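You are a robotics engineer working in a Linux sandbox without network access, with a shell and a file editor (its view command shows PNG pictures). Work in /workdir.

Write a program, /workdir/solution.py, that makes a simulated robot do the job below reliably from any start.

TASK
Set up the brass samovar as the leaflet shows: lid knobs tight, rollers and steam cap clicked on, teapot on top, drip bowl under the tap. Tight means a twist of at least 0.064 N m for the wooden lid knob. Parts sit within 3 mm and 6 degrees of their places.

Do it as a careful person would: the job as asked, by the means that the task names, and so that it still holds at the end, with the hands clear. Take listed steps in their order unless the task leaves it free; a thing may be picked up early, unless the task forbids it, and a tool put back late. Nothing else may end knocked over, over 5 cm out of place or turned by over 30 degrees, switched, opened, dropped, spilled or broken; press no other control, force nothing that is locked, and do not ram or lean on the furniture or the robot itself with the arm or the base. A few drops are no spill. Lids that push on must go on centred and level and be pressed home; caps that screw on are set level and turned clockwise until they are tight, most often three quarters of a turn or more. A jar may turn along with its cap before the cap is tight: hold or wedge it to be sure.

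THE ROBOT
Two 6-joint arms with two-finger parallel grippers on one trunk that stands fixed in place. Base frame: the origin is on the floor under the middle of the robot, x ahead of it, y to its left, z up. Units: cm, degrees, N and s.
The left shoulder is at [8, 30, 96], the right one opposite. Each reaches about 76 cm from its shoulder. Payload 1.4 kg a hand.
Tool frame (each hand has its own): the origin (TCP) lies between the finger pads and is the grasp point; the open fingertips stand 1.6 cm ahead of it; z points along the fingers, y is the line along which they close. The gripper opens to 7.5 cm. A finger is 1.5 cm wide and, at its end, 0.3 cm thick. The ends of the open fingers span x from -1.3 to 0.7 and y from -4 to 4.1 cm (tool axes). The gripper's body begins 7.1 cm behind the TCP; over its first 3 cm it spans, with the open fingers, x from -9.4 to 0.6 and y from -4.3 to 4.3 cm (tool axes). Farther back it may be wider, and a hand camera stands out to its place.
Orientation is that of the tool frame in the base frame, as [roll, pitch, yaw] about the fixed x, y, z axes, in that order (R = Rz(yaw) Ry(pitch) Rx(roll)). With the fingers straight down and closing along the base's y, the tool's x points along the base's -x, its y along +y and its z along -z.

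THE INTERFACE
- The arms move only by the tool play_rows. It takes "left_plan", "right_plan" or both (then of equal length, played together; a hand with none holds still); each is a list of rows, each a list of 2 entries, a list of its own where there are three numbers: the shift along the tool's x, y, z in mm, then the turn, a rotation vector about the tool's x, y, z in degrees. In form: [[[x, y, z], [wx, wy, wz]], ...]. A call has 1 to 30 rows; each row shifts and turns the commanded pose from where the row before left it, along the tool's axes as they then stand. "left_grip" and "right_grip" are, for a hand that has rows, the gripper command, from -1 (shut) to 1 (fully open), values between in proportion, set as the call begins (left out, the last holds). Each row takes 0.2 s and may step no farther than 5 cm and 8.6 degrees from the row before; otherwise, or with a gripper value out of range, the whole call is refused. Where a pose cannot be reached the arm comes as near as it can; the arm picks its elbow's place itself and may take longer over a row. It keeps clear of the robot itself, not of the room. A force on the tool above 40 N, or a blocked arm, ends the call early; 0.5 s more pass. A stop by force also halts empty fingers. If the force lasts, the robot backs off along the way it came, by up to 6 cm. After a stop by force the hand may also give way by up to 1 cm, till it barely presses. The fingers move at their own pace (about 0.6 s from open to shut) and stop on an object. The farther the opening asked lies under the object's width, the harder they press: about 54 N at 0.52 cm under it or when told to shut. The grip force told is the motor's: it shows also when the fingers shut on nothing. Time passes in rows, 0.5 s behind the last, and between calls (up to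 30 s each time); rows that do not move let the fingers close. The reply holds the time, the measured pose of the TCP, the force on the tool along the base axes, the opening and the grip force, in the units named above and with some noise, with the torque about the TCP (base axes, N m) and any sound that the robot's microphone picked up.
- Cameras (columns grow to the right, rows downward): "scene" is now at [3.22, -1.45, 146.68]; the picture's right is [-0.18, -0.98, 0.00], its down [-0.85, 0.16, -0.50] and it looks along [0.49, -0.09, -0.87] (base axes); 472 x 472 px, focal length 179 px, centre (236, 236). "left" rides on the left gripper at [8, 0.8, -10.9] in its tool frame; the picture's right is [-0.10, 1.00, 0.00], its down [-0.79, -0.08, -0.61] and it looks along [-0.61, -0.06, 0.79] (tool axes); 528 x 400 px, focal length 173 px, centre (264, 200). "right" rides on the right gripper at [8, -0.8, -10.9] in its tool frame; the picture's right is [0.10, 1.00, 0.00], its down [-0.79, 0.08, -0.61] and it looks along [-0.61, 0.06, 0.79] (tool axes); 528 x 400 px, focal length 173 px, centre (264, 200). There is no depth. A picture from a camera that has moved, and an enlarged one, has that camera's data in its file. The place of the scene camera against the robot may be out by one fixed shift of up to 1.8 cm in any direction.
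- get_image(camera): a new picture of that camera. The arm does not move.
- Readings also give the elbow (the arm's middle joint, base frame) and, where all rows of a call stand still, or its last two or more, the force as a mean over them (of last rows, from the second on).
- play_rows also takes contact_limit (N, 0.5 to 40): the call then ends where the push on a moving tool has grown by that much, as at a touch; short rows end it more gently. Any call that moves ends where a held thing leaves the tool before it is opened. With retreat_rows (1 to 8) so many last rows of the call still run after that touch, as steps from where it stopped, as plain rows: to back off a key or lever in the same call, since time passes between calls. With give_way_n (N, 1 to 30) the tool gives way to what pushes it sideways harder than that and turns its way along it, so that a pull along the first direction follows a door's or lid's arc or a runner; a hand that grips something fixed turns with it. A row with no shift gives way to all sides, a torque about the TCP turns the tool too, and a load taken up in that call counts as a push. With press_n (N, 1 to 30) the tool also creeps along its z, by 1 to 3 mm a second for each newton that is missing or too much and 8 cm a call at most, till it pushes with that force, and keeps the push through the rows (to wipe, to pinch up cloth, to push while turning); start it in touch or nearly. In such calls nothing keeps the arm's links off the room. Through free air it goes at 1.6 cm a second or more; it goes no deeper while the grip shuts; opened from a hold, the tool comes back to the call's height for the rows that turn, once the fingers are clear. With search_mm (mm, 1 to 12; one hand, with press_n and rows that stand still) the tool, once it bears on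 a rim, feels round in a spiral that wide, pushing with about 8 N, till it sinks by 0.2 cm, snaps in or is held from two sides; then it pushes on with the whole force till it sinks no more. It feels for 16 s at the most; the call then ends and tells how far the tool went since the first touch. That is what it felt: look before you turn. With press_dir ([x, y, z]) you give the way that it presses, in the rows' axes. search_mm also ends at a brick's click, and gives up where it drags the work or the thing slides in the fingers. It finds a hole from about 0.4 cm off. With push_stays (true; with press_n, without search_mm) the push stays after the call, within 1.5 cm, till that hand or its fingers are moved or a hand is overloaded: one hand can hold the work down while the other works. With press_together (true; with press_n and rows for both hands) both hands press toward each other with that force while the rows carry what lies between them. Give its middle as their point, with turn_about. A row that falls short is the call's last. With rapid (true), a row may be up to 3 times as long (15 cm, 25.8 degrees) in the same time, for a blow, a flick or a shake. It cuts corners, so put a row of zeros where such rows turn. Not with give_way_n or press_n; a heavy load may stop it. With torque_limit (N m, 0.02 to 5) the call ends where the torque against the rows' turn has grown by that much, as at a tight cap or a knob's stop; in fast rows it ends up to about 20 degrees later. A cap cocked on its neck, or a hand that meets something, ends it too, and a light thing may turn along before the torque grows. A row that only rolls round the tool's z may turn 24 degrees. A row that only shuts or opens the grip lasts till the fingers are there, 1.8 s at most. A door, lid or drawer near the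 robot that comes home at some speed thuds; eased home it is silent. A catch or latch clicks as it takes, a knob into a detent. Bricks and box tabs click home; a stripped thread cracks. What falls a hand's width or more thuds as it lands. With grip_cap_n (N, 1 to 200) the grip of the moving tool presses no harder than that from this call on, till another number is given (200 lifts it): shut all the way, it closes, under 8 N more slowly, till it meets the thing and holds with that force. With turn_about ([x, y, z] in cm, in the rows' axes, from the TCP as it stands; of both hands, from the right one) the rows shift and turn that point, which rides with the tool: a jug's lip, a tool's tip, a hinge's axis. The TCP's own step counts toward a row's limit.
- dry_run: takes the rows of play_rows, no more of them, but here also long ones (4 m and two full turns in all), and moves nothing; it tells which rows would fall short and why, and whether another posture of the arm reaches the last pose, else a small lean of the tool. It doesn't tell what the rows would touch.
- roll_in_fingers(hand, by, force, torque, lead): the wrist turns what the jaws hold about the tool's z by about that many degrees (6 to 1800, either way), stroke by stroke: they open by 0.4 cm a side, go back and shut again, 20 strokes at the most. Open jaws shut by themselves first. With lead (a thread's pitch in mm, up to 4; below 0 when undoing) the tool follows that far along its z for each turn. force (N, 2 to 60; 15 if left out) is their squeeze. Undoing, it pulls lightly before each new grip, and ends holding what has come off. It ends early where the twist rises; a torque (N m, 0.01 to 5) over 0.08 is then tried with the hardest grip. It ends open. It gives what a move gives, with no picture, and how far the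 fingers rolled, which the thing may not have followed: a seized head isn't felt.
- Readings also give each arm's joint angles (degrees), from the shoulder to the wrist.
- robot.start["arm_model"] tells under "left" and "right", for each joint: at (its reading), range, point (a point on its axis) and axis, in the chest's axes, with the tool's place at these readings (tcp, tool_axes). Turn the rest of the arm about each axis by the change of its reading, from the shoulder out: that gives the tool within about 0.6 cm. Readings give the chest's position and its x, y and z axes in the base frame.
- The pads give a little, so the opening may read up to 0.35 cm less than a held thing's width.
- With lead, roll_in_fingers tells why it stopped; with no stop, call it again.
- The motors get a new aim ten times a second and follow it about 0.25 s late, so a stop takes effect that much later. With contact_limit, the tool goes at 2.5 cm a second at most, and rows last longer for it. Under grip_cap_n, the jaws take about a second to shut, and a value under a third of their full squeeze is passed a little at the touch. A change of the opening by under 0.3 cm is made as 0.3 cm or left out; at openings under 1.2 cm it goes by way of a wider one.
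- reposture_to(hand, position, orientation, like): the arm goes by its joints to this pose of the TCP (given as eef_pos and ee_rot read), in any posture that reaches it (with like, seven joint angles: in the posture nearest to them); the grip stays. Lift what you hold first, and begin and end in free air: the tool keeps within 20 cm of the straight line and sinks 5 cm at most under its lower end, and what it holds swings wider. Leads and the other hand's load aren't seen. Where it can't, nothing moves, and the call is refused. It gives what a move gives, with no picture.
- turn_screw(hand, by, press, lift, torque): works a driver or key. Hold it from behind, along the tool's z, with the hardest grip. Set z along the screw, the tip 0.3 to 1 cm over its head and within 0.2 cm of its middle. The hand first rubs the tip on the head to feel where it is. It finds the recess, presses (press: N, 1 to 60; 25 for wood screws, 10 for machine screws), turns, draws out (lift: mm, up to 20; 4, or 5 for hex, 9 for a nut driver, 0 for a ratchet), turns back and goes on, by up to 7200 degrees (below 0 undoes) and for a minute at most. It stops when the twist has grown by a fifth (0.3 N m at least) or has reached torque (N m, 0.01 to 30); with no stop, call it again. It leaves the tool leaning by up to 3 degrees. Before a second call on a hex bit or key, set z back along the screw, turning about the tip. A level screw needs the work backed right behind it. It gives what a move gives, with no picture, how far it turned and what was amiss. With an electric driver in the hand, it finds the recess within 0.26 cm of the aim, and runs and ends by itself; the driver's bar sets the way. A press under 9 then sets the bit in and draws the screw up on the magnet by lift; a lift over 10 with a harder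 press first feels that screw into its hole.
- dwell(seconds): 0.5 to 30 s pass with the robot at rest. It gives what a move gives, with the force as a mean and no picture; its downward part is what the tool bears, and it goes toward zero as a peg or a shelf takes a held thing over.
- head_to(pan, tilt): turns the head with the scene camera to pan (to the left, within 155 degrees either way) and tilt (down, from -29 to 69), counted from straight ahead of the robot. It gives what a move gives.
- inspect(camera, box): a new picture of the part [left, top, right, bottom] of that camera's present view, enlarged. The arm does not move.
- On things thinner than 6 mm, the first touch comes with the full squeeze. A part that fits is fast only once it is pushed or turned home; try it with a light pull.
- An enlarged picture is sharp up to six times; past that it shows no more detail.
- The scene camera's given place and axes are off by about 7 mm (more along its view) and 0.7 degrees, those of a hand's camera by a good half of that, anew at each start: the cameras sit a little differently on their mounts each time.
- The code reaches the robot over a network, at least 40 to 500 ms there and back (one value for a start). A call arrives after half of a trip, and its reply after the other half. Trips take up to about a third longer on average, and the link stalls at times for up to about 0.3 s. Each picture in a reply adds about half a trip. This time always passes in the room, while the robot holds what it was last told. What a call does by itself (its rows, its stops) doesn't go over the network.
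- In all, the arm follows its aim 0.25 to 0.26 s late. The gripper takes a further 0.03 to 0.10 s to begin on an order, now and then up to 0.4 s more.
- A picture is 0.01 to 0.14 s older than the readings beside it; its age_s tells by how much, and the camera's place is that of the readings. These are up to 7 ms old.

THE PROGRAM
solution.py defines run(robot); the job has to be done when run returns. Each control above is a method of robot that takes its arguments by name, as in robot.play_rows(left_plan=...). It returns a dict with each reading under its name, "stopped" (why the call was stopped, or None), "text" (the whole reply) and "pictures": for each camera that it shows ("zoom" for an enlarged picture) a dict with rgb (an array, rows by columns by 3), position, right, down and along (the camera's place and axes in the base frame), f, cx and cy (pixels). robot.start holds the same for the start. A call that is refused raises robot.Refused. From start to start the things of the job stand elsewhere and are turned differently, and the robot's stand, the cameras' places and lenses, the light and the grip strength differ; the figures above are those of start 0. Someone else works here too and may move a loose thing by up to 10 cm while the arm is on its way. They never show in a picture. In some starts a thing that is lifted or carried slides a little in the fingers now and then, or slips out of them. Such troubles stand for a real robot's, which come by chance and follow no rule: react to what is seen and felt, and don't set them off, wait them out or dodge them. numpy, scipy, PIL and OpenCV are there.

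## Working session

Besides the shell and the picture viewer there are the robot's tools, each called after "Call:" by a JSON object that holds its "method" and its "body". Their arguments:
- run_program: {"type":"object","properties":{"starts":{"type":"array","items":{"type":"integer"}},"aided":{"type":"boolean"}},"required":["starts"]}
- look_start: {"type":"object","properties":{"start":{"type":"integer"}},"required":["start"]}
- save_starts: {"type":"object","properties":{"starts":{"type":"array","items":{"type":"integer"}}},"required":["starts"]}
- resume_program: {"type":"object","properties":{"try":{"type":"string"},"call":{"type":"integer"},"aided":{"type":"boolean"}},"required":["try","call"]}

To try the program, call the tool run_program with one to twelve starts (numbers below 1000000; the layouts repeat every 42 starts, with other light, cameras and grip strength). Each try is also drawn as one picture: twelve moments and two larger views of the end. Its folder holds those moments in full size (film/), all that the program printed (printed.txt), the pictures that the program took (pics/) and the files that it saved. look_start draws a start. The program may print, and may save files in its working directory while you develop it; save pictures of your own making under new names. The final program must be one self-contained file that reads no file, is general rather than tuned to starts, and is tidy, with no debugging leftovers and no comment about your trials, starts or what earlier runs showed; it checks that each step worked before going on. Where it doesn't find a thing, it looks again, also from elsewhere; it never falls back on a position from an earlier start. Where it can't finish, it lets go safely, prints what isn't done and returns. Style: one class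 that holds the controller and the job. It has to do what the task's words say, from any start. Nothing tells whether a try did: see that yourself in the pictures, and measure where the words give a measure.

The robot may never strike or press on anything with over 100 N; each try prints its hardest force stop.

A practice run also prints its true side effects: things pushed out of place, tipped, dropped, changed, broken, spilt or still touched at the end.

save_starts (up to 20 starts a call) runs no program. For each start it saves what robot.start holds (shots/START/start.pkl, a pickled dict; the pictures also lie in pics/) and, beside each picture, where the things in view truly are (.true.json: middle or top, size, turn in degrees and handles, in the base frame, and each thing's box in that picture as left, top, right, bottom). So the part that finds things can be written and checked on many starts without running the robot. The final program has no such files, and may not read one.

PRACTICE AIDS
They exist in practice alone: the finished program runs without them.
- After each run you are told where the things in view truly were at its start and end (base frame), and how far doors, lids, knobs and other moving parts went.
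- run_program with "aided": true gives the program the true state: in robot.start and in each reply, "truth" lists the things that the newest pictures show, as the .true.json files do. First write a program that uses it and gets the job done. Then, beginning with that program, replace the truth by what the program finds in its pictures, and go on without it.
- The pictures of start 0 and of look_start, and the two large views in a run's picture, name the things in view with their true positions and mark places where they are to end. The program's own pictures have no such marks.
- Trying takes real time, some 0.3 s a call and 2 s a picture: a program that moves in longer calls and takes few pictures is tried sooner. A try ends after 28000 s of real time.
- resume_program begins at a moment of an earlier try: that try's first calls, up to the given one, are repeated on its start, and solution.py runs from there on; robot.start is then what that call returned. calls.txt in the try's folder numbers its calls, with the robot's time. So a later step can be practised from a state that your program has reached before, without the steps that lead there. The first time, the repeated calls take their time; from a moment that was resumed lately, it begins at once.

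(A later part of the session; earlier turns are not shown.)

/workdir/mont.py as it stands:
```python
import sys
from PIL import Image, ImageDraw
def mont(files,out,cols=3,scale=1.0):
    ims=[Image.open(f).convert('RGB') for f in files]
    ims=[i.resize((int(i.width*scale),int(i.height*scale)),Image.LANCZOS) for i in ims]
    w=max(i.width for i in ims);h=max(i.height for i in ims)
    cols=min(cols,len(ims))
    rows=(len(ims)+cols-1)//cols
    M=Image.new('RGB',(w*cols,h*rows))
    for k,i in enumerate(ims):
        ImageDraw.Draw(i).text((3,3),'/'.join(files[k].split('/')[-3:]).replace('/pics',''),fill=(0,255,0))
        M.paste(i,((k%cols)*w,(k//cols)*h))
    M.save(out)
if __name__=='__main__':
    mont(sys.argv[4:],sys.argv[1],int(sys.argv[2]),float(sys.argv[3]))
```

View /workdir/tmp/a.png

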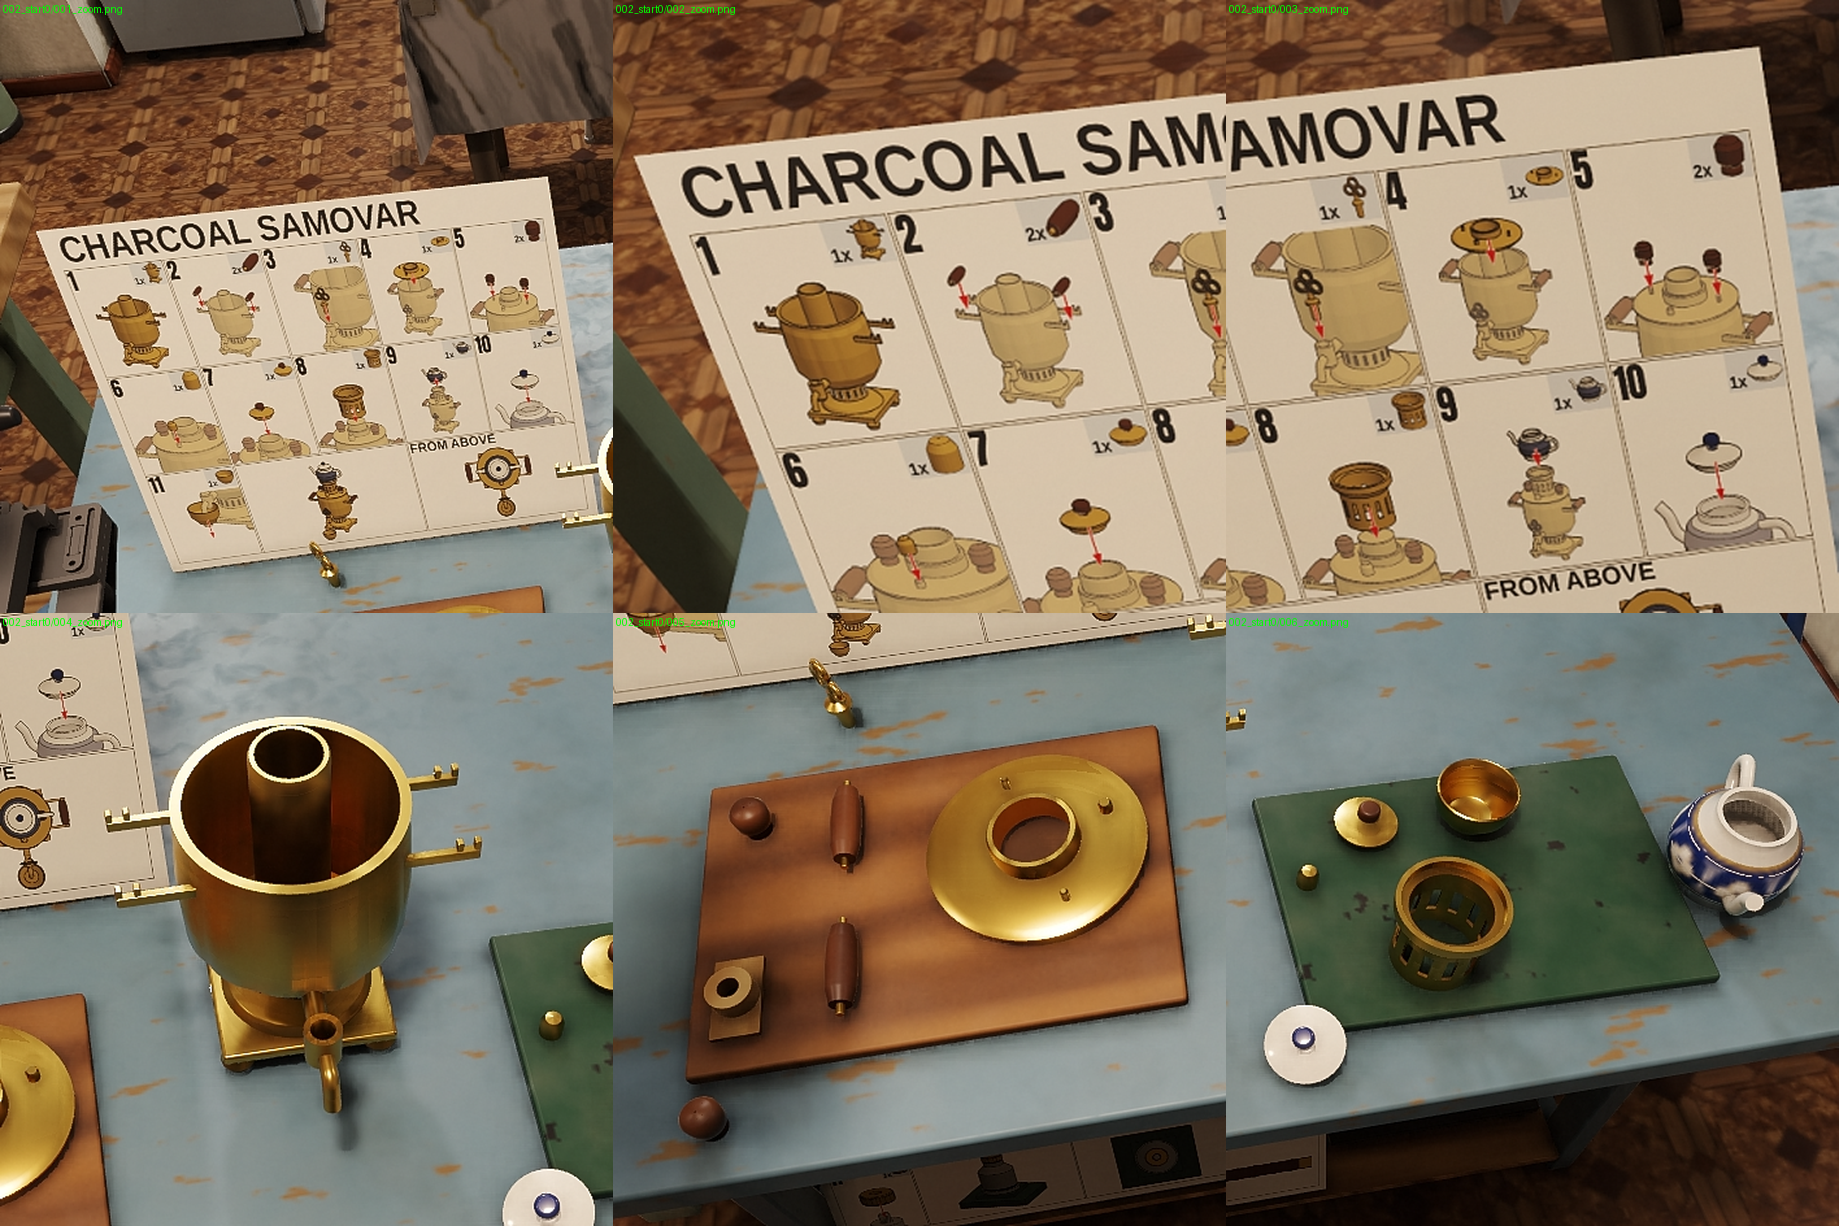

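```bash
cd /workdir && cat > lay.py <<'EOF'
import json,glob,sys,pickle
import numpy as np
def things(s):
    d={}
    for c in ('scene','left','right'):
        for t in json.load(open(f'shots/{s}/pics/000_{c}.true.json'))['things']:
            d[(t['name'],tuple(t['centre']))]=t
    return list(d.values())
if __name__=='__main__':
    S=[int(a) for a in sys.argv[1:]]
    names=sorted({t['name'] for s in S for t in things(s)})
    for n in names:
        print(n)
        for s in S:
            for t in things(s):
                if t['name']==n: print('  ',s,t['centre'],t['size'],t['yaw'],t['tilt'],t['foot_top_z'])
EOF
python3 lay.py $(seq 0 19) | cut -c1-90 | grep -v "^$" | awk '{gsub(/, /,","); print}' | paste - - | head -190
python3 - <<'EOF'
from PIL import Image
M=Image.new('RGB',(5*400,4*260))
for s in range(20):
    im=Image.open(f'/workdir/shots/{s}/pics/000_scene.png').convert('RGB').crop((90,115,390,310)).resize((400,260),Image.LANCZOS)
    M.paste(im,((s%5)*400,(s//5)*260))
M.save('/workdir/tmp/a.png')
EOF
```

```text
brass charcoal samovar	   0 [53.0,-8.0,84.3] [20.2,20.1,20.6] -90.0 0 [74.0,94.6]
   1 [51.8,-13.5,84.3] [20.2,20.1,20.6] -85.0 0 [74.0,94.6]	   2 [52.3,-9.5,84.3] [20.2,20.1,20.6] -93.0 0 [74.0,94.6]
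   3 [38.4,0.5,84.3] [20.2,20.1,20.6] -91.0 0 [74.0,94.6]	   4 [41.2,-12.3,84.3] [20.2,20.1,20.6] -91.0 0 [74.0,94.6]
   5 [51.0,-7.4,84.3] [20.2,20.1,20.6] -87.0 0 [74.0,94.6]	   6 [48.0,-8.0,84.3] [20.2,20.1,20.6] -90.0 0 [74.0,94.6]
   7 [38.3,-13.5,84.3] [20.2,20.1,20.6] -86.0 0 [74.0,94.6]	   8 [48.5,-3.2,84.3] [20.2,20.1,20.6] -90.0 0 [74.0,94.6]
   9 [42.5,-14.2,84.3] [20.2,20.1,20.6] -89.0 0 [74.0,94.6]	   10 [54.8,-8.5,84.3] [20.2,20.1,20.6] -92.0 0 [74.0,94.6]
   11 [59.3,-2.9,84.3] [20.2,20.1,20.6] -87.0 0 [74.0,94.6]	   12 [52.9,-7.6,84.3] [20.2,20.1,20.6] -88.0 0 [74.0,94.6]
   13 [54.2,-8.0,84.3] [20.2,20.1,20.6] -92.0 0 [74.0,94.6]	   14 [47.6,-13.1,84.3] [20.2,20.1,20.6] -98.0 0 [74.0,94.6]
   15 [58.4,-3.5,84.3] [20.2,20.1,20.6] -91.0 0 [74.0,94.6]	   16 [38.7,-7.9,84.3] [20.2,20.1,20.6] -89.0 0 [74.0,94.6]
   17 [48.1,-9.0,84.3] [20.2,20.1,20.6] -93.0 0 [74.0,94.6]	   18 [49.9,-2.9,84.3] [20.2,20.1,20.6] -89.0 0 [74.0,94.6]
   19 [53.5,1.1,84.3] [20.2,20.1,20.6] -91.0 0 [74.0,94.6]	brass crown
   0 [42.7,-30.0,78.0] [7.4,7.2,6.0] 178.0 0 [75.0,81.0]	   1 [43.5,-38.9,78.0] [7.4,7.2,6.0] 180.0 0 [75.0,81.0]
   2 [44.4,-31.8,78.0] [7.4,7.2,6.0] -64.0 0 [75.0,81.0]	   3 [27.8,-24.0,78.0] [7.4,7.2,6.0] -179.0 0 [75.0,81.0]
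   4 [35.2,-39.7,78.0] [7.4,7.2,6.0] -79.0 0 [75.0,81.0]	   5 [42.7,-41.3,78.0] [7.4,7.2,6.0] -63.0 0 [75.0,81.0]
   6 [38.5,-33.9,78.0] [7.4,7.2,6.0] 180.0 0 [75.0,81.0]	   7 [30.3,-41.3,78.0] [7.4,7.2,6.0] 114.0 0 [75.0,81.0]
   8 [37.6,-29.4,78.0] [7.4,7.2,6.0] -34.0 0 [75.0,81.0]	   9 [33.5,-38.9,78.0] [7.4,7.2,6.0] 180.0 0 [75.0,81.0]
   10 [43.5,-33.9,78.0] [7.4,7.2,6.0] 180.0 0 [75.0,81.0]	   11 [47.9,-33.3,78.0] [7.4,7.2,6.0] 70.0 0 [75.0,81.0]
   12 [42.9,-34.7,78.0] [7.4,7.2,6.0] 45.0 0 [75.0,81.0]	   13 [43.5,-33.9,78.0] [7.4,7.2,6.0] 180.0 0 [75.0,81.0]
   14 [39.7,-43.5,78.0] [7.4,7.2,6.0] 102.0 0 [75.0,81.0]	   15 [50.1,-26.5,78.0] [7.4,7.2,6.0] 99.0 0 [75.0,81.0]
   16 [29.5,-35.2,78.0] [7.4,7.2,6.0] -92.0 0 [75.0,81.0]	   17 [43.2,-33.9,78.0] [7.4,7.2,6.0] -179.0 0 [75.0,81.0]
   18 [38.8,-27.7,78.0] [7.4,7.2,6.0] 178.0 0 [75.0,81.0]	   19 [43.5,-23.9,78.0] [7.4,7.2,6.0] 180.0 0 [75.0,81.0]
brass drip bowl	   0 [53.6,-36.2,76.5] [5.8,5.8,3.0] 178.0 0 [75.0,78.0]
   1 [57.1,-43.6,76.5] [5.8,5.8,3.0] -16.0 0 [75.0,78.0]	   2 [54.3,-36.7,76.5] [5.8,5.8,3.0] 180.0 0 [75.0,78.0]
   3 [37.1,-25.3,76.5] [5.8,5.8,3.0] -87.0 0 [75.0,78.0]	   4 [47.2,-36.9,76.5] [5.8,5.8,3.0] -117.0 0 [75.0,78.0]
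   5 [54.3,-36.7,76.5] [5.8,5.8,3.0] 180.0 0 [75.0,78.0]	   6 [49.3,-36.7,76.5] [5.8,5.8,3.0] 180.0 0 [75.0,78.0]
   7 [39.2,-41.7,76.5] [5.8,5.8,3.0] -177.0 0 [75.0,78.0]	   8 [49.3,-31.7,76.5] [5.8,5.8,3.0] 180.0 0 [75.0,78.0]
   9 [44.3,-41.7,76.5] [5.8,5.8,3.0] 180.0 0 [75.0,78.0]	   10 [57.1,-40.8,76.5] [5.8,5.8,3.0] -72.0 0 [75.0,78.0]
   11 [59.3,-31.7,76.5] [5.8,5.8,3.0] 180.0 0 [75.0,78.0]	   12 [54.3,-36.7,76.5] [5.8,5.8,3.0] 180.0 0 [75.0,78.0]
   13 [55.2,-38.3,76.5] [5.8,5.8,3.0] -61.0 0 [75.0,78.0]	   14 [49.3,-41.7,76.5] [5.8,5.8,3.0] 180.0 0 [75.0,78.0]
   15 [62.3,-33.8,76.5] [5.8,5.8,3.0] -25.0 0 [75.0,78.0]	   16 [37.9,-36.9,76.5] [5.8,5.8,3.0] 177.0 0 [75.0,78.0]
   17 [54.0,-36.6,76.5] [5.8,5.8,3.0] -179.0 0 [75.0,78.0]	   18 [49.4,-30.9,76.5] [5.8,5.8,3.0] 178.0 0 [75.0,78.0]
   19 [54.3,-26.7,76.5] [5.8,5.8,3.0] 180.0 0 [75.0,78.0]	brass ring lid
   0 [50.0,13.3,76.2] [13.2,13.2,2.4] 20.0 0 [75.0,77.4]	   1 [49.2,8.1,76.2] [13.2,13.2,2.4] 19.0 0 [75.0,77.4]
   2 [49.5,12.5,76.2] [13.2,13.2,2.4] 22.0 0 [75.0,77.4]	   3 [35.0,23.3,76.2] [13.2,13.2,2.4] 20.0 0 [75.0,77.4]
   4 [40.0,8.3,76.2] [13.2,13.2,2.4] 20.0 0 [75.0,77.4]	   5 [50.0,13.3,76.2] [13.2,13.2,2.4] 20.0 0 [75.0,77.4]
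   6 [43.7,12.1,76.2] [13.2,13.2,2.4] 18.0 0 [75.0,77.4]	   7 [35.0,7.5,76.2] [13.2,13.2,2.4] 18.0 0 [75.0,77.4]
   8 [44.6,17.0,76.2] [13.2,13.2,2.4] 21.0 0 [75.0,77.4]	   9 [40.0,8.3,76.2] [13.2,13.2,2.4] 20.0 0 [75.0,77.4]
   10 [50.0,13.3,76.2] [13.2,13.2,2.4] 20.0 0 [75.0,77.4]	   11 [55.0,18.3,76.2] [13.2,13.2,2.4] 20.0 0 [75.0,77.4]
   12 [49.3,13.3,76.2] [13.2,13.2,2.4] 21.0 0 [75.0,77.4]	   13 [50.0,13.3,76.2] [13.2,13.2,2.4] 20.0 0 [75.0,77.4]
   14 [45.0,8.3,76.2] [13.2,13.2,2.4] 20.0 0 [75.0,77.4]	   15 [55.1,17.3,76.2] [13.2,13.2,2.4] 25.0 0 [75.0,77.4]
   16 [35.0,13.3,76.2] [13.2,13.2,2.4] 20.0 0 [75.0,77.4]	   17 [50.0,12.3,76.2] [13.2,13.2,2.4] 20.0 0 [75.0,77.4]
   18 [45.0,18.3,76.2] [13.2,13.2,2.4] 20.0 0 [75.0,77.4]	   19 [50.0,23.3,76.2] [13.2,13.2,2.4] 20.0 0 [75.0,77.4]
brass tap key	   0 [62.8,25.3,77.0] [3.7,1.6,6.0] -145.0 0 [74.0,80.0]
   1 [41.3,30.1,77.0] [3.7,1.6,6.0] 11.0 0 [74.0,80.0]	   2 [45.8,33.5,77.0] [3.7,1.6,6.0] -101.0 0 [74.0,80.0]
   3 [24.0,46.4,77.0] [3.7,1.6,6.0] 18.0 0 [74.0,80.0]	   4 [48.0,33.7,77.0] [3.7,1.6,6.0] -170.0 0 [74.0,80.0]
   5 [47.2,39.1,77.0] [3.7,1.6,6.0] 113.0 0 [74.0,80.0]	   6 [42.8,30.4,78.0] [3.7,1.6,6.0] 24.0 0 [75.0,81.0]
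   7 [41.9,30.6,74.7] [3.7,1.6,6.0] 173.0 99 [73.4,75.9]	   8 [58.4,30.3,77.0] [3.7,1.6,6.0] 61.0 0 [74.0,80.0]
   9 [47.9,30.7,77.0] [3.7,1.6,6.0] 168.0 0 [74.0,80.0]	   10 [55.9,38.2,77.0] [3.7,1.6,6.0] 137.0 0 [74.0,80.0]
   11 [41.5,39.9,74.7] [3.7,1.6,6.0] 96.0 99 [73.4,75.9]	   12 [60.5,26.1,77.0] [3.7,1.6,6.0] -57.0 0 [74.0,80.0]
   13 [58.2,39.5,77.0] [3.7,1.6,6.0] -72.0 0 [74.0,80.0]	   14 [35.0,31.7,77.0] [3.7,1.6,6.0] 10.0 0 [74.0,80.0]
   15 [47.4,45.4,77.0] [3.7,1.6,6.0] 100.0 0 [74.0,80.0]	   16 [47.1,28.3,77.0] [3.7,1.6,6.0] -88.0 0 [74.0,80.0]
   17 [50.6,37.3,77.0] [3.7,1.6,6.0] -17.0 0 [74.0,80.0]	   18 [30.5,38.2,74.7] [3.7,1.6,6.0] -132.0 99 [73.4,75.9]
   19 [35.3,39.4,77.0] [3.7,1.6,6.0] -68.0 0 [74.0,80.0]	dark green enamel board
   0 [47.9,-34.8,74.5] [20.0,28.0,1.0] 178.0 0 [74.0,75.0]	   1 [48.5,-40.5,74.5] [20.0,28.0,1.0] 180.0 0 [74.0,75.0]
   2 [48.5,-35.5,74.5] [20.0,28.0,1.0] 180.0 0 [74.0,75.0]	   3 [32.8,-25.5,74.5] [20.0,28.0,1.0] -179.0 0 [74.0,75.0]
   4 [38.5,-40.5,74.5] [20.0,28.0,1.0] 180.0 0 [74.0,75.0]	   5 [48.5,-35.5,74.5] [20.0,28.0,1.0] 180.0 0 [74.0,75.0]
   6 [43.5,-35.5,74.5] [20.0,28.0,1.0] 180.0 0 [74.0,75.0]	   7 [33.4,-40.8,74.5] [20.0,28.0,1.0] -177.0 0 [74.0,75.0]
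   8 [43.5,-30.5,74.5] [20.0,28.0,1.0] 180.0 0 [74.0,75.0]	   9 [38.5,-40.5,74.5] [20.0,28.0,1.0] 180.0 0 [74.0,75.0]
   10 [48.5,-35.5,74.5] [20.0,28.0,1.0] 180.0 0 [74.0,75.0]	   11 [53.5,-30.5,74.5] [20.0,28.0,1.0] 180.0 0 [74.0,75.0]
   12 [48.5,-35.5,74.5] [20.0,28.0,1.0] 180.0 0 [74.0,75.0]	   13 [48.5,-35.5,74.5] [20.0,28.0,1.0] 180.0 0 [74.0,75.0]
   14 [43.5,-40.5,74.5] [20.0,28.0,1.0] 180.0 0 [74.0,75.0]	   15 [53.0,-30.5,74.5] [20.0,28.0,1.0] 177.0 0 [74.0,75.0]
   16 [32.1,-35.4,74.5] [20.0,28.0,1.0] 177.0 0 [74.0,75.0]	   17 [48.2,-35.4,74.5] [20.0,28.0,1.0] -179.0 0 [74.0,75.0]
   18 [43.7,-29.5,74.5] [20.0,28.0,1.0] 178.0 0 [74.0,75.0]	   19 [48.5,-25.5,74.5] [20.0,28.0,1.0] 180.0 0 [74.0,75.0]
flue cap	   0 [53.9,-28.4,76.2] [4.5,4.5,2.5] 178.0 0 [75.0,77.5]
   1 [56.0,-30.3,76.2] [4.5,4.5,2.5] -52.0 0 [75.0,77.5]	   2 [54.3,-28.9,76.2] [4.5,4.5,2.5] 180.0 0 [75.0,77.5]
   3 [38.4,-18.7,76.2] [4.5,4.5,2.5] -179.0 0 [75.0,77.5]	   4 [45.7,-28.1,76.2] [4.5,4.5,2.5] -137.0 0 [75.0,77.5]
   5 [46.7,-23.1,76.2] [4.5,4.5,2.5] -97.0 0 [75.0,77.5]	   6 [49.3,-28.9,76.2] [4.5,4.5,2.5] 180.0 0 [75.0,77.5]
   7 [40.0,-30.2,76.2] [4.5,4.5,2.5] -81.0 0 [75.0,77.5]	   8 [49.3,-23.9,76.2] [4.5,4.5,2.5] 180.0 0 [75.0,77.5]
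   9 [44.3,-33.9,76.2] [4.5,4.5,2.5] 180.0 0 [75.0,77.5]	   10 [56.3,-23.7,76.2] [4.5,4.5,2.5] 80.0 0 [75.0,77.5]
   11 [59.3,-23.9,76.2] [4.5,4.5,2.5] 180.0 0 [75.0,77.5]	   12 [54.3,-28.9,76.2] [4.5,4.5,2.5] 180.0 0 [75.0,77.5]
   13 [54.3,-28.9,76.2] [4.5,4.5,2.5] 180.0 0 [75.0,77.5]	   14 [50.9,-29.2,76.2] [4.5,4.5,2.5] 106.0 0 [75.0,77.5]
   15 [59.2,-24.3,76.2] [4.5,4.5,2.5] 177.0 0 [75.0,77.5]	   16 [38.3,-29.1,76.2] [4.5,4.5,2.5] 177.0 0 [75.0,77.5]
   17 [53.9,-28.8,76.2] [4.5,4.5,2.5] -179.0 0 [75.0,77.5]	   18 [49.8,-23.1,76.2] [4.5,4.5,2.5] 178.0 0 [75.0,77.5]
   19 [54.3,-18.9,76.2] [4.5,4.5,2.5] 180.0 0 [75.0,77.5]	little blue teapot
   0 [46.1,-52.2,77.5] [15.4,8.6,7.0] -25.0 0 [74.0,81.0]	   1 [49.2,-53.7,78.5] [15.4,8.6,7.0] -7.0 0 [75.0,82.0]
   2 [48.9,-51.2,78.2] [15.4,8.6,7.0] 120.0 15 [72.6,83.7]	   3 [29.5,-41.3,78.2] [15.4,8.6,7.0] 157.0 15 [73.0,83.3]
   4 [39.0,-58.2,77.5] [15.4,8.6,7.0] -1.0 0 [74.0,81.0]	   5 [47.8,-54.1,77.5] [15.4,8.6,7.0] -9.0 0 [74.0,81.0]
   6 [36.3,-47.7,78.5] [15.4,8.6,7.0] -122.0 0 [75.0,82.0]	   7 [36.2,-58.9,77.5] [15.4,8.6,7.0] -57.0 0 [74.0,81.0]
   8 [46.3,-47.1,78.0] [15.4,8.6,7.0] -32.0 12 [73.1,83.0]	   9 [32.6,-57.4,78.0] [15.4,8.6,7.0] 142.0 11 [73.1,82.9]
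   10 [45.3,-54.5,77.5] [15.4,8.6,7.0] 13.0 0 [74.0,81.0]	   11 [53.6,-48.0,77.9] [15.4,8.6,7.0] 3.0 9 [73.7,82.2]
   12 [52.7,-52.3,78.0] [15.4,8.6,7.0] -52.0 11 [72.9,83.1]	   13 [49.4,-54.7,77.5] [15.4,8.6,7.0] 41.0 0 [74.0,81.0]
   14 [40.1,-57.9,77.5] [15.4,8.6,7.0] -10.0 0 [74.0,81.0]	   15 [43.5,-43.1,78.5] [15.4,8.6,7.0] -130.0 0 [75.0,82.0]
   16 [36.8,-52.7,78.0] [15.4,8.6,7.0] -107.0 10 [73.0,82.9]	   17 [43.3,-53.0,77.5] [15.4,8.6,7.0] -24.0 0 [74.0,81.0]
   18 [43.8,-47.8,77.5] [15.4,8.6,7.0] 152.0 0 [74.0,81.0]	   19 [46.4,-39.3,78.5] [15.4,8.6,7.0] -154.0 0 [75.0,82.0]
little teapot lid	   0 [37.2,-19.4,75.9] [5.2,5.2,2.8] -63.0 18 [73.6,78.2]
   1 [35.7,-15.2,75.4] [5.2,5.2,2.8] -11.0 0 [74.0,76.8]	   2 [36.7,-16.8,75.4] [5.2,5.2,2.8] -33.0 0 [74.0,76.8]
   3 [24.2,-16.4,76.4] [5.2,5.2,2.8] -173.0 0 [75.0,77.8]	   4 [50.2,-46.2,75.9] [5.2,5.2,2.8] -179.0 17 [73.8,78.1]
   5 [39.7,-25.9,76.4] [5.2,5.2,2.8] 176.0 0 [75.0,77.8]	   6 [32.2,-17.3,75.4] [5.2,5.2,2.8] -155.0 0 [74.0,76.8]
   7 [20.6,-18.5,75.4] [5.2,5.2,2.8] -169.0 0 [74.0,76.8]	   8 [56.9,-25.9,75.4] [5.2,5.2,2.8] -105.0 0 [74.0,76.8]
   9 [52.2,-36.8,75.4] [5.2,5.2,2.8] -68.0 0 [74.0,76.8]	   10 [37.7,-23.1,76.2] [5.2,5.2,2.8] 141.0 29 [73.2,79.2]
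   11 [42.7,-6.2,75.4] [5.2,5.2,2.8] 48.0 0 [74.0,76.8]	   12 [36.9,-14.3,75.4] [5.2,5.2,2.8] 158.0 0 [74.0,76.8]
   13 [35.9,-14.1,75.4] [5.2,5.2,2.8] 11.0 0 [74.0,76.8]	   14 [57.3,-44.3,75.4] [5.2,5.2,2.8] -117.0 0 [74.0,76.8]
   15 [40.6,-13.4,75.4] [5.2,5.2,2.8] 54.0 0 [74.0,76.8]	   16 [47.5,-33.0,75.4] [5.2,5.2,2.8] -173.0 0 [74.0,76.8]
   17 [42.9,-24.7,76.4] [5.2,5.2,2.8] -179.0 0 [75.0,77.8]	   18 [33.5,-12.0,75.4] [5.2,5.2,2.8] 106.0 0 [74.0,76.8]
   19 [37.1,-7.5,75.4] [5.2,5.2,2.8] -169.0 0 [74.0,76.8]	samovar leaflet
   4 [69.2,21.1,87.3] [42.0,19.3,26.5] -97.0 0 [74.0,100.5]	   7 [62.1,23.4,87.3] [42.0,19.3,26.5] -76.0 0 [74.0,100.5]
   16 [64.5,26.9,87.3] [42.0,19.3,26.5] -89.0 0 [74.0,100.5]	small steam cap
   0 [50.0,-23.1,75.7] [1.5,1.5,1.5] 178.0 0 [75.0,76.5]	   1 [50.3,-28.7,75.7] [1.5,1.5,1.5] 180.0 0 [75.0,76.5]
   2 [48.9,-22.3,75.7] [1.5,1.5,1.5] -1.0 0 [75.0,76.5]	   3 [36.9,-14.0,75.7] [1.5,1.5,1.5] -53.0 0 [75.0,76.5]
   4 [40.3,-28.7,75.7] [1.5,1.5,1.5] 180.0 0 [75.0,76.5]	   5 [54.8,-22.7,75.7] [1.5,1.5,1.5] 69.0 0 [75.0,76.5]
   6 [50.4,-23.5,75.7] [1.5,1.5,1.5] -1.0 0 [75.0,76.5]	   7 [33.0,-32.6,75.7] [1.5,1.5,1.5] 91.0 0 [75.0,76.5]
   8 [45.3,-18.7,75.7] [1.5,1.5,1.5] 180.0 0 [75.0,76.5]	   9 [40.3,-28.7,75.7] [1.5,1.5,1.5] 180.0 0 [75.0,76.5]
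   10 [48.1,-26.4,75.7] [1.5,1.5,1.5] -4.0 0 [75.0,76.5]	   12 [46.2,-26.6,75.7] [1.5,1.5,1.5] 30.0 0 [75.0,76.5]
   13 [49.3,-27.0,75.7] [1.5,1.5,1.5] 75.0 0 [75.0,76.5]	   14 [45.3,-28.7,75.7] [1.5,1.5,1.5] 180.0 0 [75.0,76.5]
   15 [53.8,-18.1,75.7] [1.5,1.5,1.5] 111.0 0 [75.0,76.5]	   16 [36.2,-24.1,75.7] [1.5,1.5,1.5] 72.0 0 [75.0,76.5]
   17 [49.9,-23.6,75.7] [1.5,1.5,1.5] -179.0 0 [75.0,76.5]	   18 [46.0,-17.8,75.7] [1.5,1.5,1.5] 178.0 0 [75.0,76.5]
   19 [50.3,-13.7,75.7] [1.5,1.5,1.5] 180.0 0 [75.0,76.5]	striped cutting board
   0 [48.5,19.5,75.3] [20.0,28.0,2.6] 0.0 0 [74.0,76.6]	   1 [47.8,14.3,75.3] [20.0,28.0,2.6] -1.0 0 [74.0,76.6]
   2 [47.8,18.6,75.3] [20.0,28.0,2.6] 2.0 0 [74.0,76.6]	   3 [33.5,29.5,75.3] [20.0,28.0,2.6] 0.0 0 [74.0,76.6]
   4 [38.5,14.5,75.3] [20.0,28.0,2.6] 0.0 0 [74.0,76.6]	   5 [48.5,19.5,75.3] [20.0,28.0,2.6] 0.0 0 [74.0,76.6]
   6 [42.4,18.3,75.3] [20.0,28.0,2.6] -2.0 0 [74.0,76.6]	   7 [33.7,13.7,75.3] [20.0,28.0,2.6] -2.0 0 [74.0,76.6]
   8 [43.0,23.2,75.3] [20.0,28.0,2.6] 1.0 0 [74.0,76.6]	   9 [38.5,14.5,75.3] [20.0,28.0,2.6] 0.0 0 [74.0,76.6]
   10 [48.5,19.5,75.3] [20.0,28.0,2.6] 0.0 0 [74.0,76.6]	   11 [53.5,24.5,75.3] [20.0,28.0,2.6] 0.0 0 [74.0,76.6]
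   12 [47.6,19.5,75.3] [20.0,28.0,2.6] 1.0 0 [74.0,76.6]	   13 [48.5,19.5,75.3] [20.0,28.0,2.6] 0.0 0 [74.0,76.6]
   14 [43.5,14.5,75.3] [20.0,28.0,2.6] 0.0 0 [74.0,76.6]	   15 [53.1,23.4,75.3] [20.0,28.0,2.6] 5.0 0 [74.0,76.6]
   16 [33.5,19.5,75.3] [20.0,28.0,2.6] 0.0 0 [74.0,76.6]	   17 [48.6,18.5,75.3] [20.0,28.0,2.6] 0.0 0 [74.0,76.6]
   18 [43.5,24.5,75.3] [20.0,28.0,2.6] 0.0 0 [74.0,76.6]	   19 [48.5,29.5,75.3] [20.0,28.0,2.6] 0.0 0 [74.0,76.6]
wooden handle roller	   0 [43.7,24.7,75.8] [1.7,6.3,1.7] 90.0 0 [75.0,76.7]
   0 [53.5,24.7,75.8] [1.7,6.3,1.7] 90.0 0 [75.0,76.7]	   1 [43.0,19.6,75.8] [1.7,6.3,1.7] 89.0 0 [75.0,76.7]
   1 [52.8,19.5,75.8] [1.7,6.3,1.7] 89.0 0 [75.0,76.7]	   2 [42.8,23.7,75.8] [1.7,6.3,1.7] 92.0 0 [75.0,76.7]
   2 [52.6,24.0,75.8] [1.7,6.3,1.7] 92.0 0 [75.0,76.7]	   3 [28.7,34.7,75.8] [1.7,6.3,1.7] 90.0 0 [75.0,76.7]
   3 [38.5,34.7,75.8] [1.7,6.3,1.7] 90.0 0 [75.0,76.7]	   4 [33.7,19.7,75.8] [1.7,6.3,1.7] 90.0 0 [75.0,76.7]
   4 [43.5,19.7,75.8] [1.7,6.3,1.7] 90.0 0 [75.0,76.7]	   5 [43.7,24.7,75.8] [1.7,6.3,1.7] 90.0 0 [75.0,76.7]
   5 [53.5,24.7,75.8] [1.7,6.3,1.7] 90.0 0 [75.0,76.7]	   6 [37.8,23.7,75.8] [1.7,6.3,1.7] 88.0 0 [75.0,76.7]
   6 [47.6,23.4,75.8] [1.7,6.3,1.7] 88.0 0 [75.0,76.7]	   7 [29.0,19.1,75.8] [1.7,6.3,1.7] 88.0 0 [75.0,76.7]
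   7 [38.8,18.8,75.8] [1.7,6.3,1.7] 88.0 0 [75.0,76.7]	   8 [38.1,28.3,75.8] [1.7,6.3,1.7] 91.0 0 [75.0,76.7]
   8 [47.9,28.5,75.8] [1.7,6.3,1.7] 91.0 0 [75.0,76.7]	   9 [33.7,19.7,75.8] [1.7,6.3,1.7] 90.0 0 [75.0,76.7]
   9 [43.5,19.7,75.8] [1.7,6.3,1.7] 90.0 0 [75.0,76.7]	   10 [43.7,24.7,75.8] [1.7,6.3,1.7] 90.0 0 [75.0,76.7]
   10 [53.5,24.7,75.8] [1.7,6.3,1.7] 90.0 0 [75.0,76.7]	   11 [48.7,29.7,75.8] [1.7,6.3,1.7] 90.0 0 [75.0,76.7]
   11 [58.5,29.7,75.8] [1.7,6.3,1.7] 90.0 0 [75.0,76.7]	   12 [42.7,24.5,75.8] [1.7,6.3,1.7] 91.0 0 [75.0,76.7]
   12 [52.5,24.8,75.8] [1.7,6.3,1.7] 91.0 0 [75.0,76.7]	   13 [43.7,24.7,75.8] [1.7,6.3,1.7] 90.0 0 [75.0,76.7]
   13 [55.8,25.5,75.8] [1.7,6.3,1.7] -116.0 0 [75.0,76.7]	   14 [38.7,19.7,75.8] [1.7,6.3,1.7] 90.0 0 [75.0,76.7]
   14 [48.5,19.7,75.8] [1.7,6.3,1.7] 90.0 0 [75.0,76.7]	   15 [47.9,28.1,75.8] [1.7,6.3,1.7] 95.0 0 [75.0,76.7]
   15 [57.7,28.9,75.8] [1.7,6.3,1.7] 95.0 0 [75.0,76.7]	   16 [28.7,24.7,75.8] [1.7,6.3,1.7] 90.0 0 [75.0,76.7]
   16 [38.5,24.7,75.8] [1.7,6.3,1.7] 90.0 0 [75.0,76.7]	   17 [43.8,23.7,75.8] [1.7,6.3,1.7] 90.0 0 [75.0,76.7]
   17 [53.6,23.7,75.8] [1.7,6.3,1.7] 90.0 0 [75.0,76.7]	   18 [38.7,29.7,75.8] [1.7,6.3,1.7] 90.0 0 [75.0,76.7]
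   18 [48.5,29.7,75.8] [1.7,6.3,1.7] 90.0 0 [75.0,76.7]	   19 [43.7,34.7,75.8] [1.7,6.3,1.7] 90.0 0 [75.0,76.7]
   19 [53.5,34.7,75.8] [1.7,6.3,1.7] 90.0 0 [75.0,76.7]	wooden lid knob
   0 [54.7,30.2,76.2] [2.2,2.1,2.4] 116.0 0 [75.0,77.4]	   0 [35.8,32.0,75.2] [2.2,2.1,2.4] -167.0 0 [74.0,76.4]
   1 [51.3,31.6,75.2] [2.2,2.1,2.4] 145.0 180 [74.0,76.4]	   1 [46.8,26.8,76.2] [2.2,2.1,2.4] -56.0 0 [75.0,77.4]
   2 [36.1,29.0,75.2] [2.2,2.1,2.4] 108.0 0 [74.0,76.4]	   2 [56.5,32.3,76.2] [2.2,2.1,2.4] 90.0 0 [75.0,77.4]
   3 [31.4,41.7,76.2] [2.2,2.1,2.4] -123.0 0 [75.0,77.4]	   3 [36.3,47.8,75.2] [2.2,2.1,2.4] -71.0 0 [74.0,76.4]
   4 [30.1,33.2,75.0] [2.2,2.1,2.4] 58.0 87 [73.5,76.6]	   4 [50.2,28.2,75.0] [2.2,2.1,2.4] 96.0 87 [73.5,76.6]
   5 [36.0,31.1,75.2] [2.2,2.1,2.4] 170.0 0 [74.0,76.4]	   5 [60.5,38.1,75.2] [2.2,2.1,2.4] 116.0 0 [74.0,76.4]
   6 [44.4,38.8,75.2] [2.2,2.1,2.4] -1.0 0 [74.0,76.4]	   6 [55.6,36.2,75.2] [2.2,2.1,2.4] 154.0 0 [74.0,76.4]
   7 [42.1,34.7,75.2] [2.2,2.1,2.4] -73.0 0 [74.0,76.4]	   7 [33.2,32.3,75.2] [2.2,2.1,2.4] -53.0 0 [74.0,76.4]
   8 [28.9,31.2,75.2] [2.2,2.1,2.4] -137.0 0 [74.0,76.4]	   8 [38.7,44.1,75.2] [2.2,2.1,2.4] -136.0 0 [74.0,76.4]
   9 [24.3,15.3,75.2] [2.2,2.1,2.4] 93.0 0 [74.0,76.4]	   9 [24.4,1.9,75.2] [2.2,2.1,2.4] 99.0 0 [74.0,76.4]
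   10 [35.9,36.7,75.2] [2.2,2.1,2.4] 66.0 0 [74.0,76.4]	   10 [43.0,34.8,75.2] [2.2,2.1,2.4] 135.0 0 [74.0,76.4]
   11 [39.2,42.4,75.2] [2.2,2.1,2.4] -141.0 0 [74.0,76.4]	   11 [65.1,34.3,75.1] [2.2,2.1,2.4] -90.0 78 [73.8,76.3]
   12 [33.9,31.9,75.2] [2.2,2.1,2.4] 61.0 0 [74.0,76.4]	   12 [48.4,31.6,76.2] [2.2,2.1,2.4] -34.0 0 [75.0,77.4]
   13 [63.8,25.1,75.2] [2.2,2.1,2.4] 161.0 0 [74.0,76.4]	   13 [48.0,38.7,75.2] [2.2,2.1,2.4] 31.0 0 [74.0,76.4]
   14 [55.8,27.2,75.2] [2.2,2.1,2.4] 118.0 0 [74.0,76.4]	   14 [50.8,34.0,75.2] [2.2,2.1,2.4] 86.0 0 [74.0,76.4]
   15 [38.7,34.1,75.2] [2.2,2.1,2.4] 76.0 0 [74.0,76.4]	   15 [63.8,41.7,75.2] [2.2,2.1,2.4] -80.0 0 [74.0,76.4]
   16 [20.0,8.3,75.2] [2.2,2.1,2.4] -71.0 0 [74.0,76.4]	   16 [33.4,30.7,76.2] [2.2,2.1,2.4] -91.0 0 [75.0,77.4]
   17 [38.7,28.4,76.2] [2.2,2.1,2.4] 167.0 0 [75.0,77.4]	   17 [63.9,27.8,75.2] [2.2,2.1,2.4] -169.0 0 [74.0,76.4]
   18 [58.3,34.7,75.2] [2.2,2.1,2.4] 92.0 0 [74.0,76.4]	   18 [55.3,34.8,75.0] [2.2,2.1,2.4] 78.0 87 [73.6,76.4]
   19 [60.5,40.6,75.0] [2.2,2.1,2.4] -95.0 87 [73.8,76.3]	   19 [48.4,41.8,76.2] [2.2,2.1,2.4] 41.0 0 [75.0,77.4]
```

View /workdir/tmp/a.png

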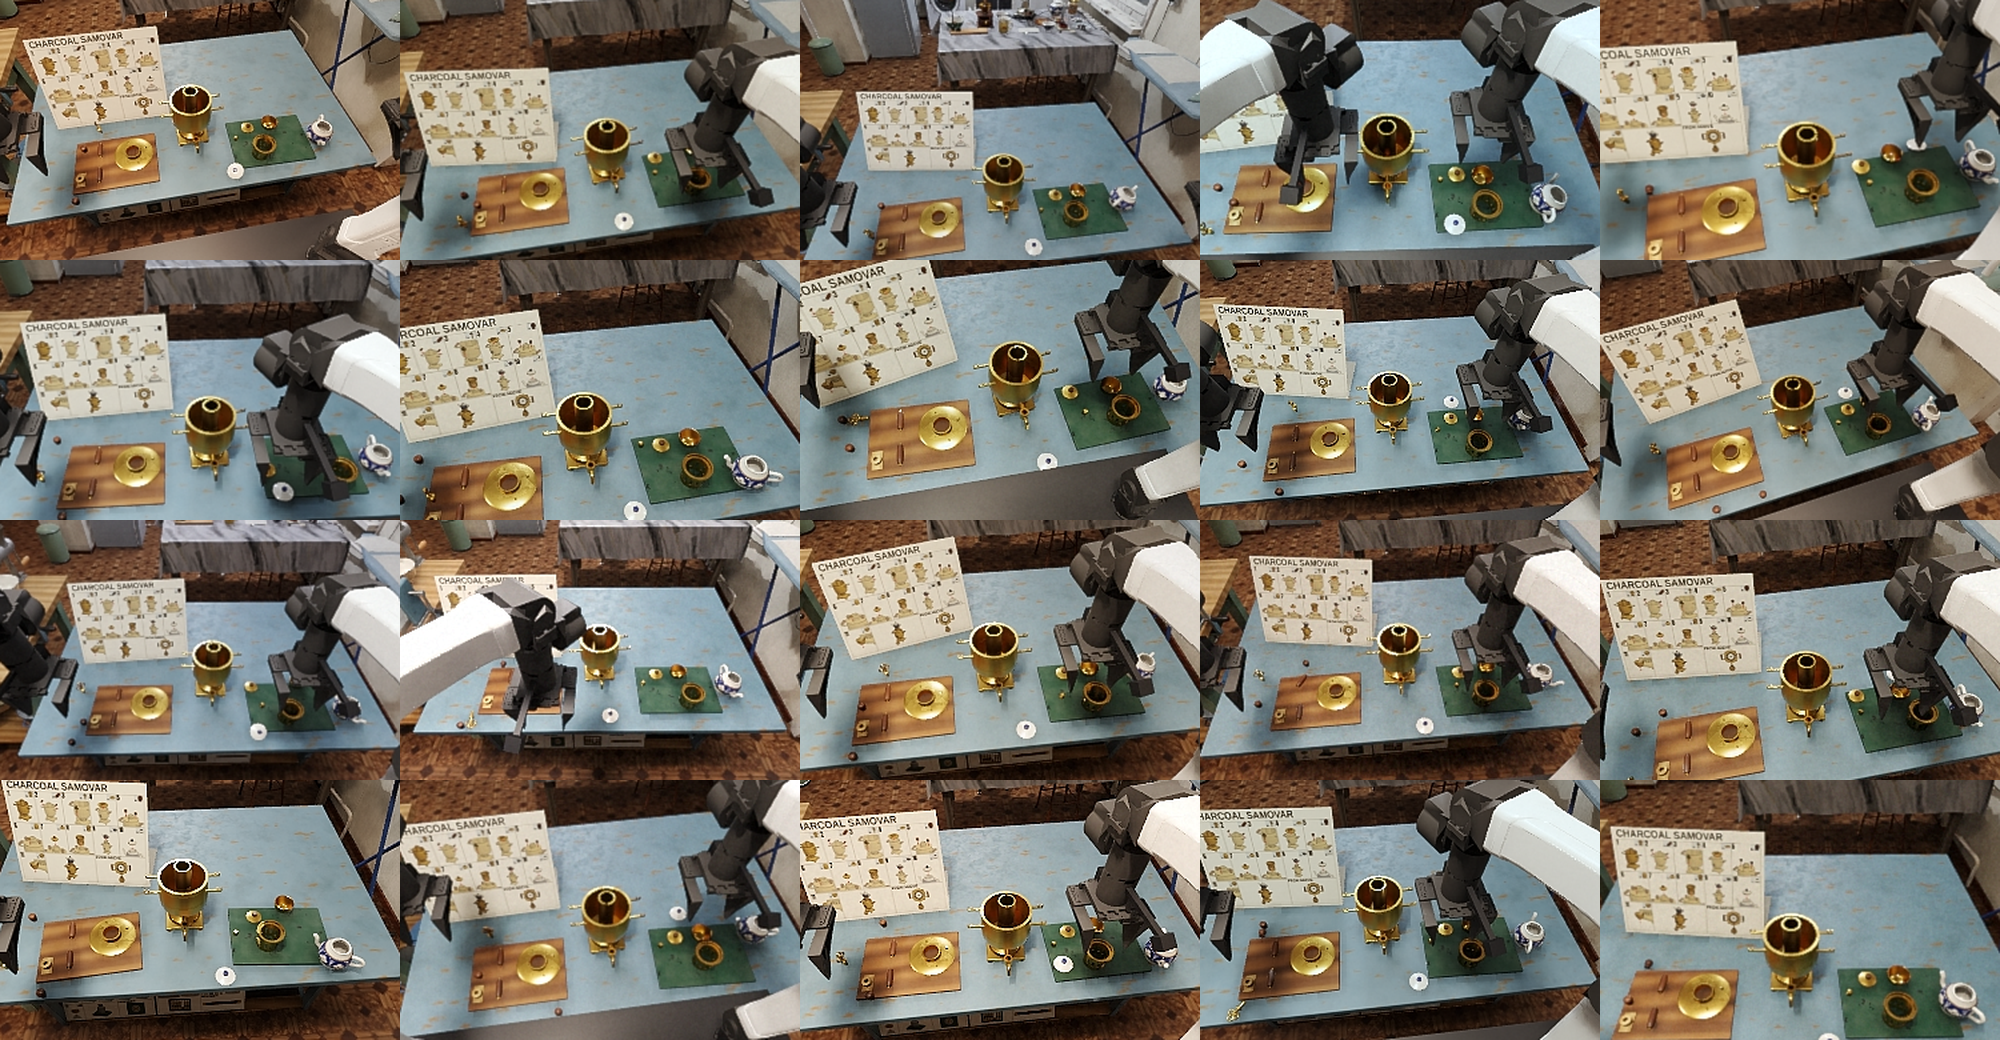

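```bash
cd /workdir
cat > solution.py <<'EOF'
import numpy as np, pickle, os, sys, time
def run(robot):
    s = robot.start
    print(os.getcwd(), os.listdir('.'), os.path.exists('/workdir/lay.py'), sys.version, os.cpu_count())
    import cv2, scipy; print(cv2.__version__, scipy.__version__, np.__version__)
    def show(r,t0):
        print(round(time.time()-t0,2), r['time_s'], r['left_eef_pos'], r['left_ee_rot'], r['left_contact_force'], r['stopped'], list(r['pictures']))
    for b in [[150,172,190,202],[178,168,214,198],[122,172,158,208],[130,140,166,176]]:
        t0=time.time(); r = robot.inspect(camera='scene', box=b); show(r,t0)
    t0=time.time(); r = robot.play_rows(left_plan=[[[0,0,0],[0,0,0]]]); show(r,t0)
    print(r['text'])
    for k in range(3):
        t0=time.time(); r = robot.play_rows(left_plan=[[[0,0,0],[0,0,0]]]); show(r,t0)
    t0=time.time(); r = robot.play_rows(left_plan=[[[-20,0,10],[0,0,0]]]*4); show(r,t0)
    for k in range(2):
        t0=time.time(); r = robot.play_rows(left_plan=[[[0,0,0],[0,0,0]]]); show(r,t0)
    for k in range(8):
        t0=time.time(); r = robot.play_rows(left_plan=[[[0,-1,0],[0,0,0]]]); show(r,t0)
    for k in range(8):
        t0=time.time(); r = robot.play_rows(left_plan=[[[0,0,-1],[0,0,0]]]); show(r,t0)
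    t0=time.time(); r = robot.dwell(seconds=1); show(r,t0)
    t0=time.time(); r = robot.get_image(camera='left'); show(r,t0)
    t0=time.time(); r = robot.dry_run(left_plan=[[[-200,-300,0],[0,0,0]]]); print(r['text'], r.keys())
    t0=time.time(); r = robot.head_to(pan=0,tilt=55); show(r,t0); print({k:v for k,v in r['pictures']['scene'].items() if k!='rgb'})
    t0=time.time(); r = robot.reposture_to(hand='left',position=[40,30,95],orientation=[180,-30,180]); show(r,t0); print(r['text'])
    t0=time.time(); r = robot.inspect(camera='left', box=[164,125,364,275]); show(r,t0)
    pickle.dump(r,open('x.pkl','wb'))
EOF
```

```text
(no output)
```

Call:
{"method": "run_program", "body": {"starts": [0], "aided": true}}

```text
start 0: the program crashed; ended at 0 s after 1 calls; force stops 0; side effects: none; picture: runs/003_start0/film.png
truly, at the start (base frame, cm): brass charcoal samovar middle [53.0, -8.0, 84.3], turned -90.0 degrees; brass ring lid middle [50.0, 13.3, 76.2], turned 20.0 degrees; brass tap key middle [62.8, 25.3, 77.0], turned -145.0 degrees; flue cap middle [53.9, -28.4, 76.2], turned 178.0 degrees; brass crown middle [42.7, -30.0, 78.0], turned 178.0 degrees; little blue teapot middle [46.1, -52.2, 77.5], turned -25.0 degrees; little teapot lid middle [37.2, -19.4, 75.9], turned -63.0 degrees; brass drip bowl middle [53.6, -36.2, 76.5], turned 178.0 degrees; wooden lid knob middle [54.7, 30.2, 76.2], turned 116.0 degrees; wooden handle roller middle [43.7, 24.7, 75.8], turned 90.0 degrees; wooden lid knob middle [35.8, 32.0, 75.2], turned -167.0 degrees; wooden handle roller middle [53.5, 24.7, 75.8], turned 90.0 degrees; small steam cap middle [50.0, -23.1, 75.7], turned 178.0 degrees; striped cutting board middle [48.5, 19.5, 75.3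], turned 0.0 degrees; dark green enamel board middle [47.9, -34.8, 74.5], turned 178.0 degrees
truly, at the end (base frame, cm): brass charcoal samovar middle [53.0, -8.0, 84.3], turned -90.0 degrees; brass ring lid middle [50.0, 13.3, 76.2], turned 20.0 degrees; brass tap key middle [62.8, 25.3, 77.0], turned -145.0 degrees; flue cap middle [53.9, -28.4, 76.2], turned 178.0 degrees; brass crown middle [42.7, -30.0, 78.0], turned 178.0 degrees; little blue teapot middle [46.1, -52.2, 77.5], turned -25.0 degrees; little teapot lid middle [37.2, -19.4, 75.9], turned -63.0 degrees; brass drip bowl middle [53.6, -36.2, 76.5], turned 178.0 degrees; wooden lid knob middle [54.7, 30.2, 76.2], turned 116.0 degrees; wooden handle roller middle [43.7, 24.7, 75.8], turned 90.0 degrees; wooden lid knob middle [35.8, 32.0, 75.2], turned -167.0 degrees; wooden handle roller middle [53.5, 24.7, 75.8], turned 90.0 degrees; small steam cap middle [50.0, -23.1, 75.7], turned 178.0 degrees; striped cutting board middle [48.5, 19.5, 75.3], turned 0.0 degrees; dark green enamel board middle [47.9, -34.8, 74.5], turned 178.0 degrees
/workdir/runs/003_start0 ['.link', 'solution.py', 'printed.txt', 'pics'] True 3.13.15 (main, Aug  5 2026, 12:25:43) [GCC 15.3.0] 2
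4.12.0 1.16.1 2.3.5
Traceback (most recent call last):
  File "solution.py", line 9, in run
    t0=time.time(); r = robot.inspect(camera='scene', box=b); show(r,t0)
                                                              ~~~~^^^^^^
  File "solution.py", line 7, in show
    print(round(time.time()-t0,2), r['time_s'], r['left_eef_pos'], r['left_ee_rot'], r['left_contact_force'], r['stopped'], list(r['pictures']))
                                   ~^^^^^^^^^^
KeyError: 'time_s'
```

```bash
cd /workdir && sed -i "s/print(round(time.time()-t0,2), r\['time_s'\], r\['left_eef_pos'\], r\['left_ee_rot'\], r\['left_contact_force'\], r\['stopped'\], list(r\['pictures'\]))/print(round(time.time()-t0,2), *[r.get(k) for k in ('time_s','left_eef_pos','left_ee_rot','left_contact_force','stopped')], list(r.get('pictures',[])))/" solution.py && grep -n "round(time" solution.py
```

```text
7:        print(round(time.time()-t0,2), *[r.get(k) for k in ('time_s','left_eef_pos','left_ee_rot','left_contact_force','stopped')], list(r.get('pictures',[])))
```

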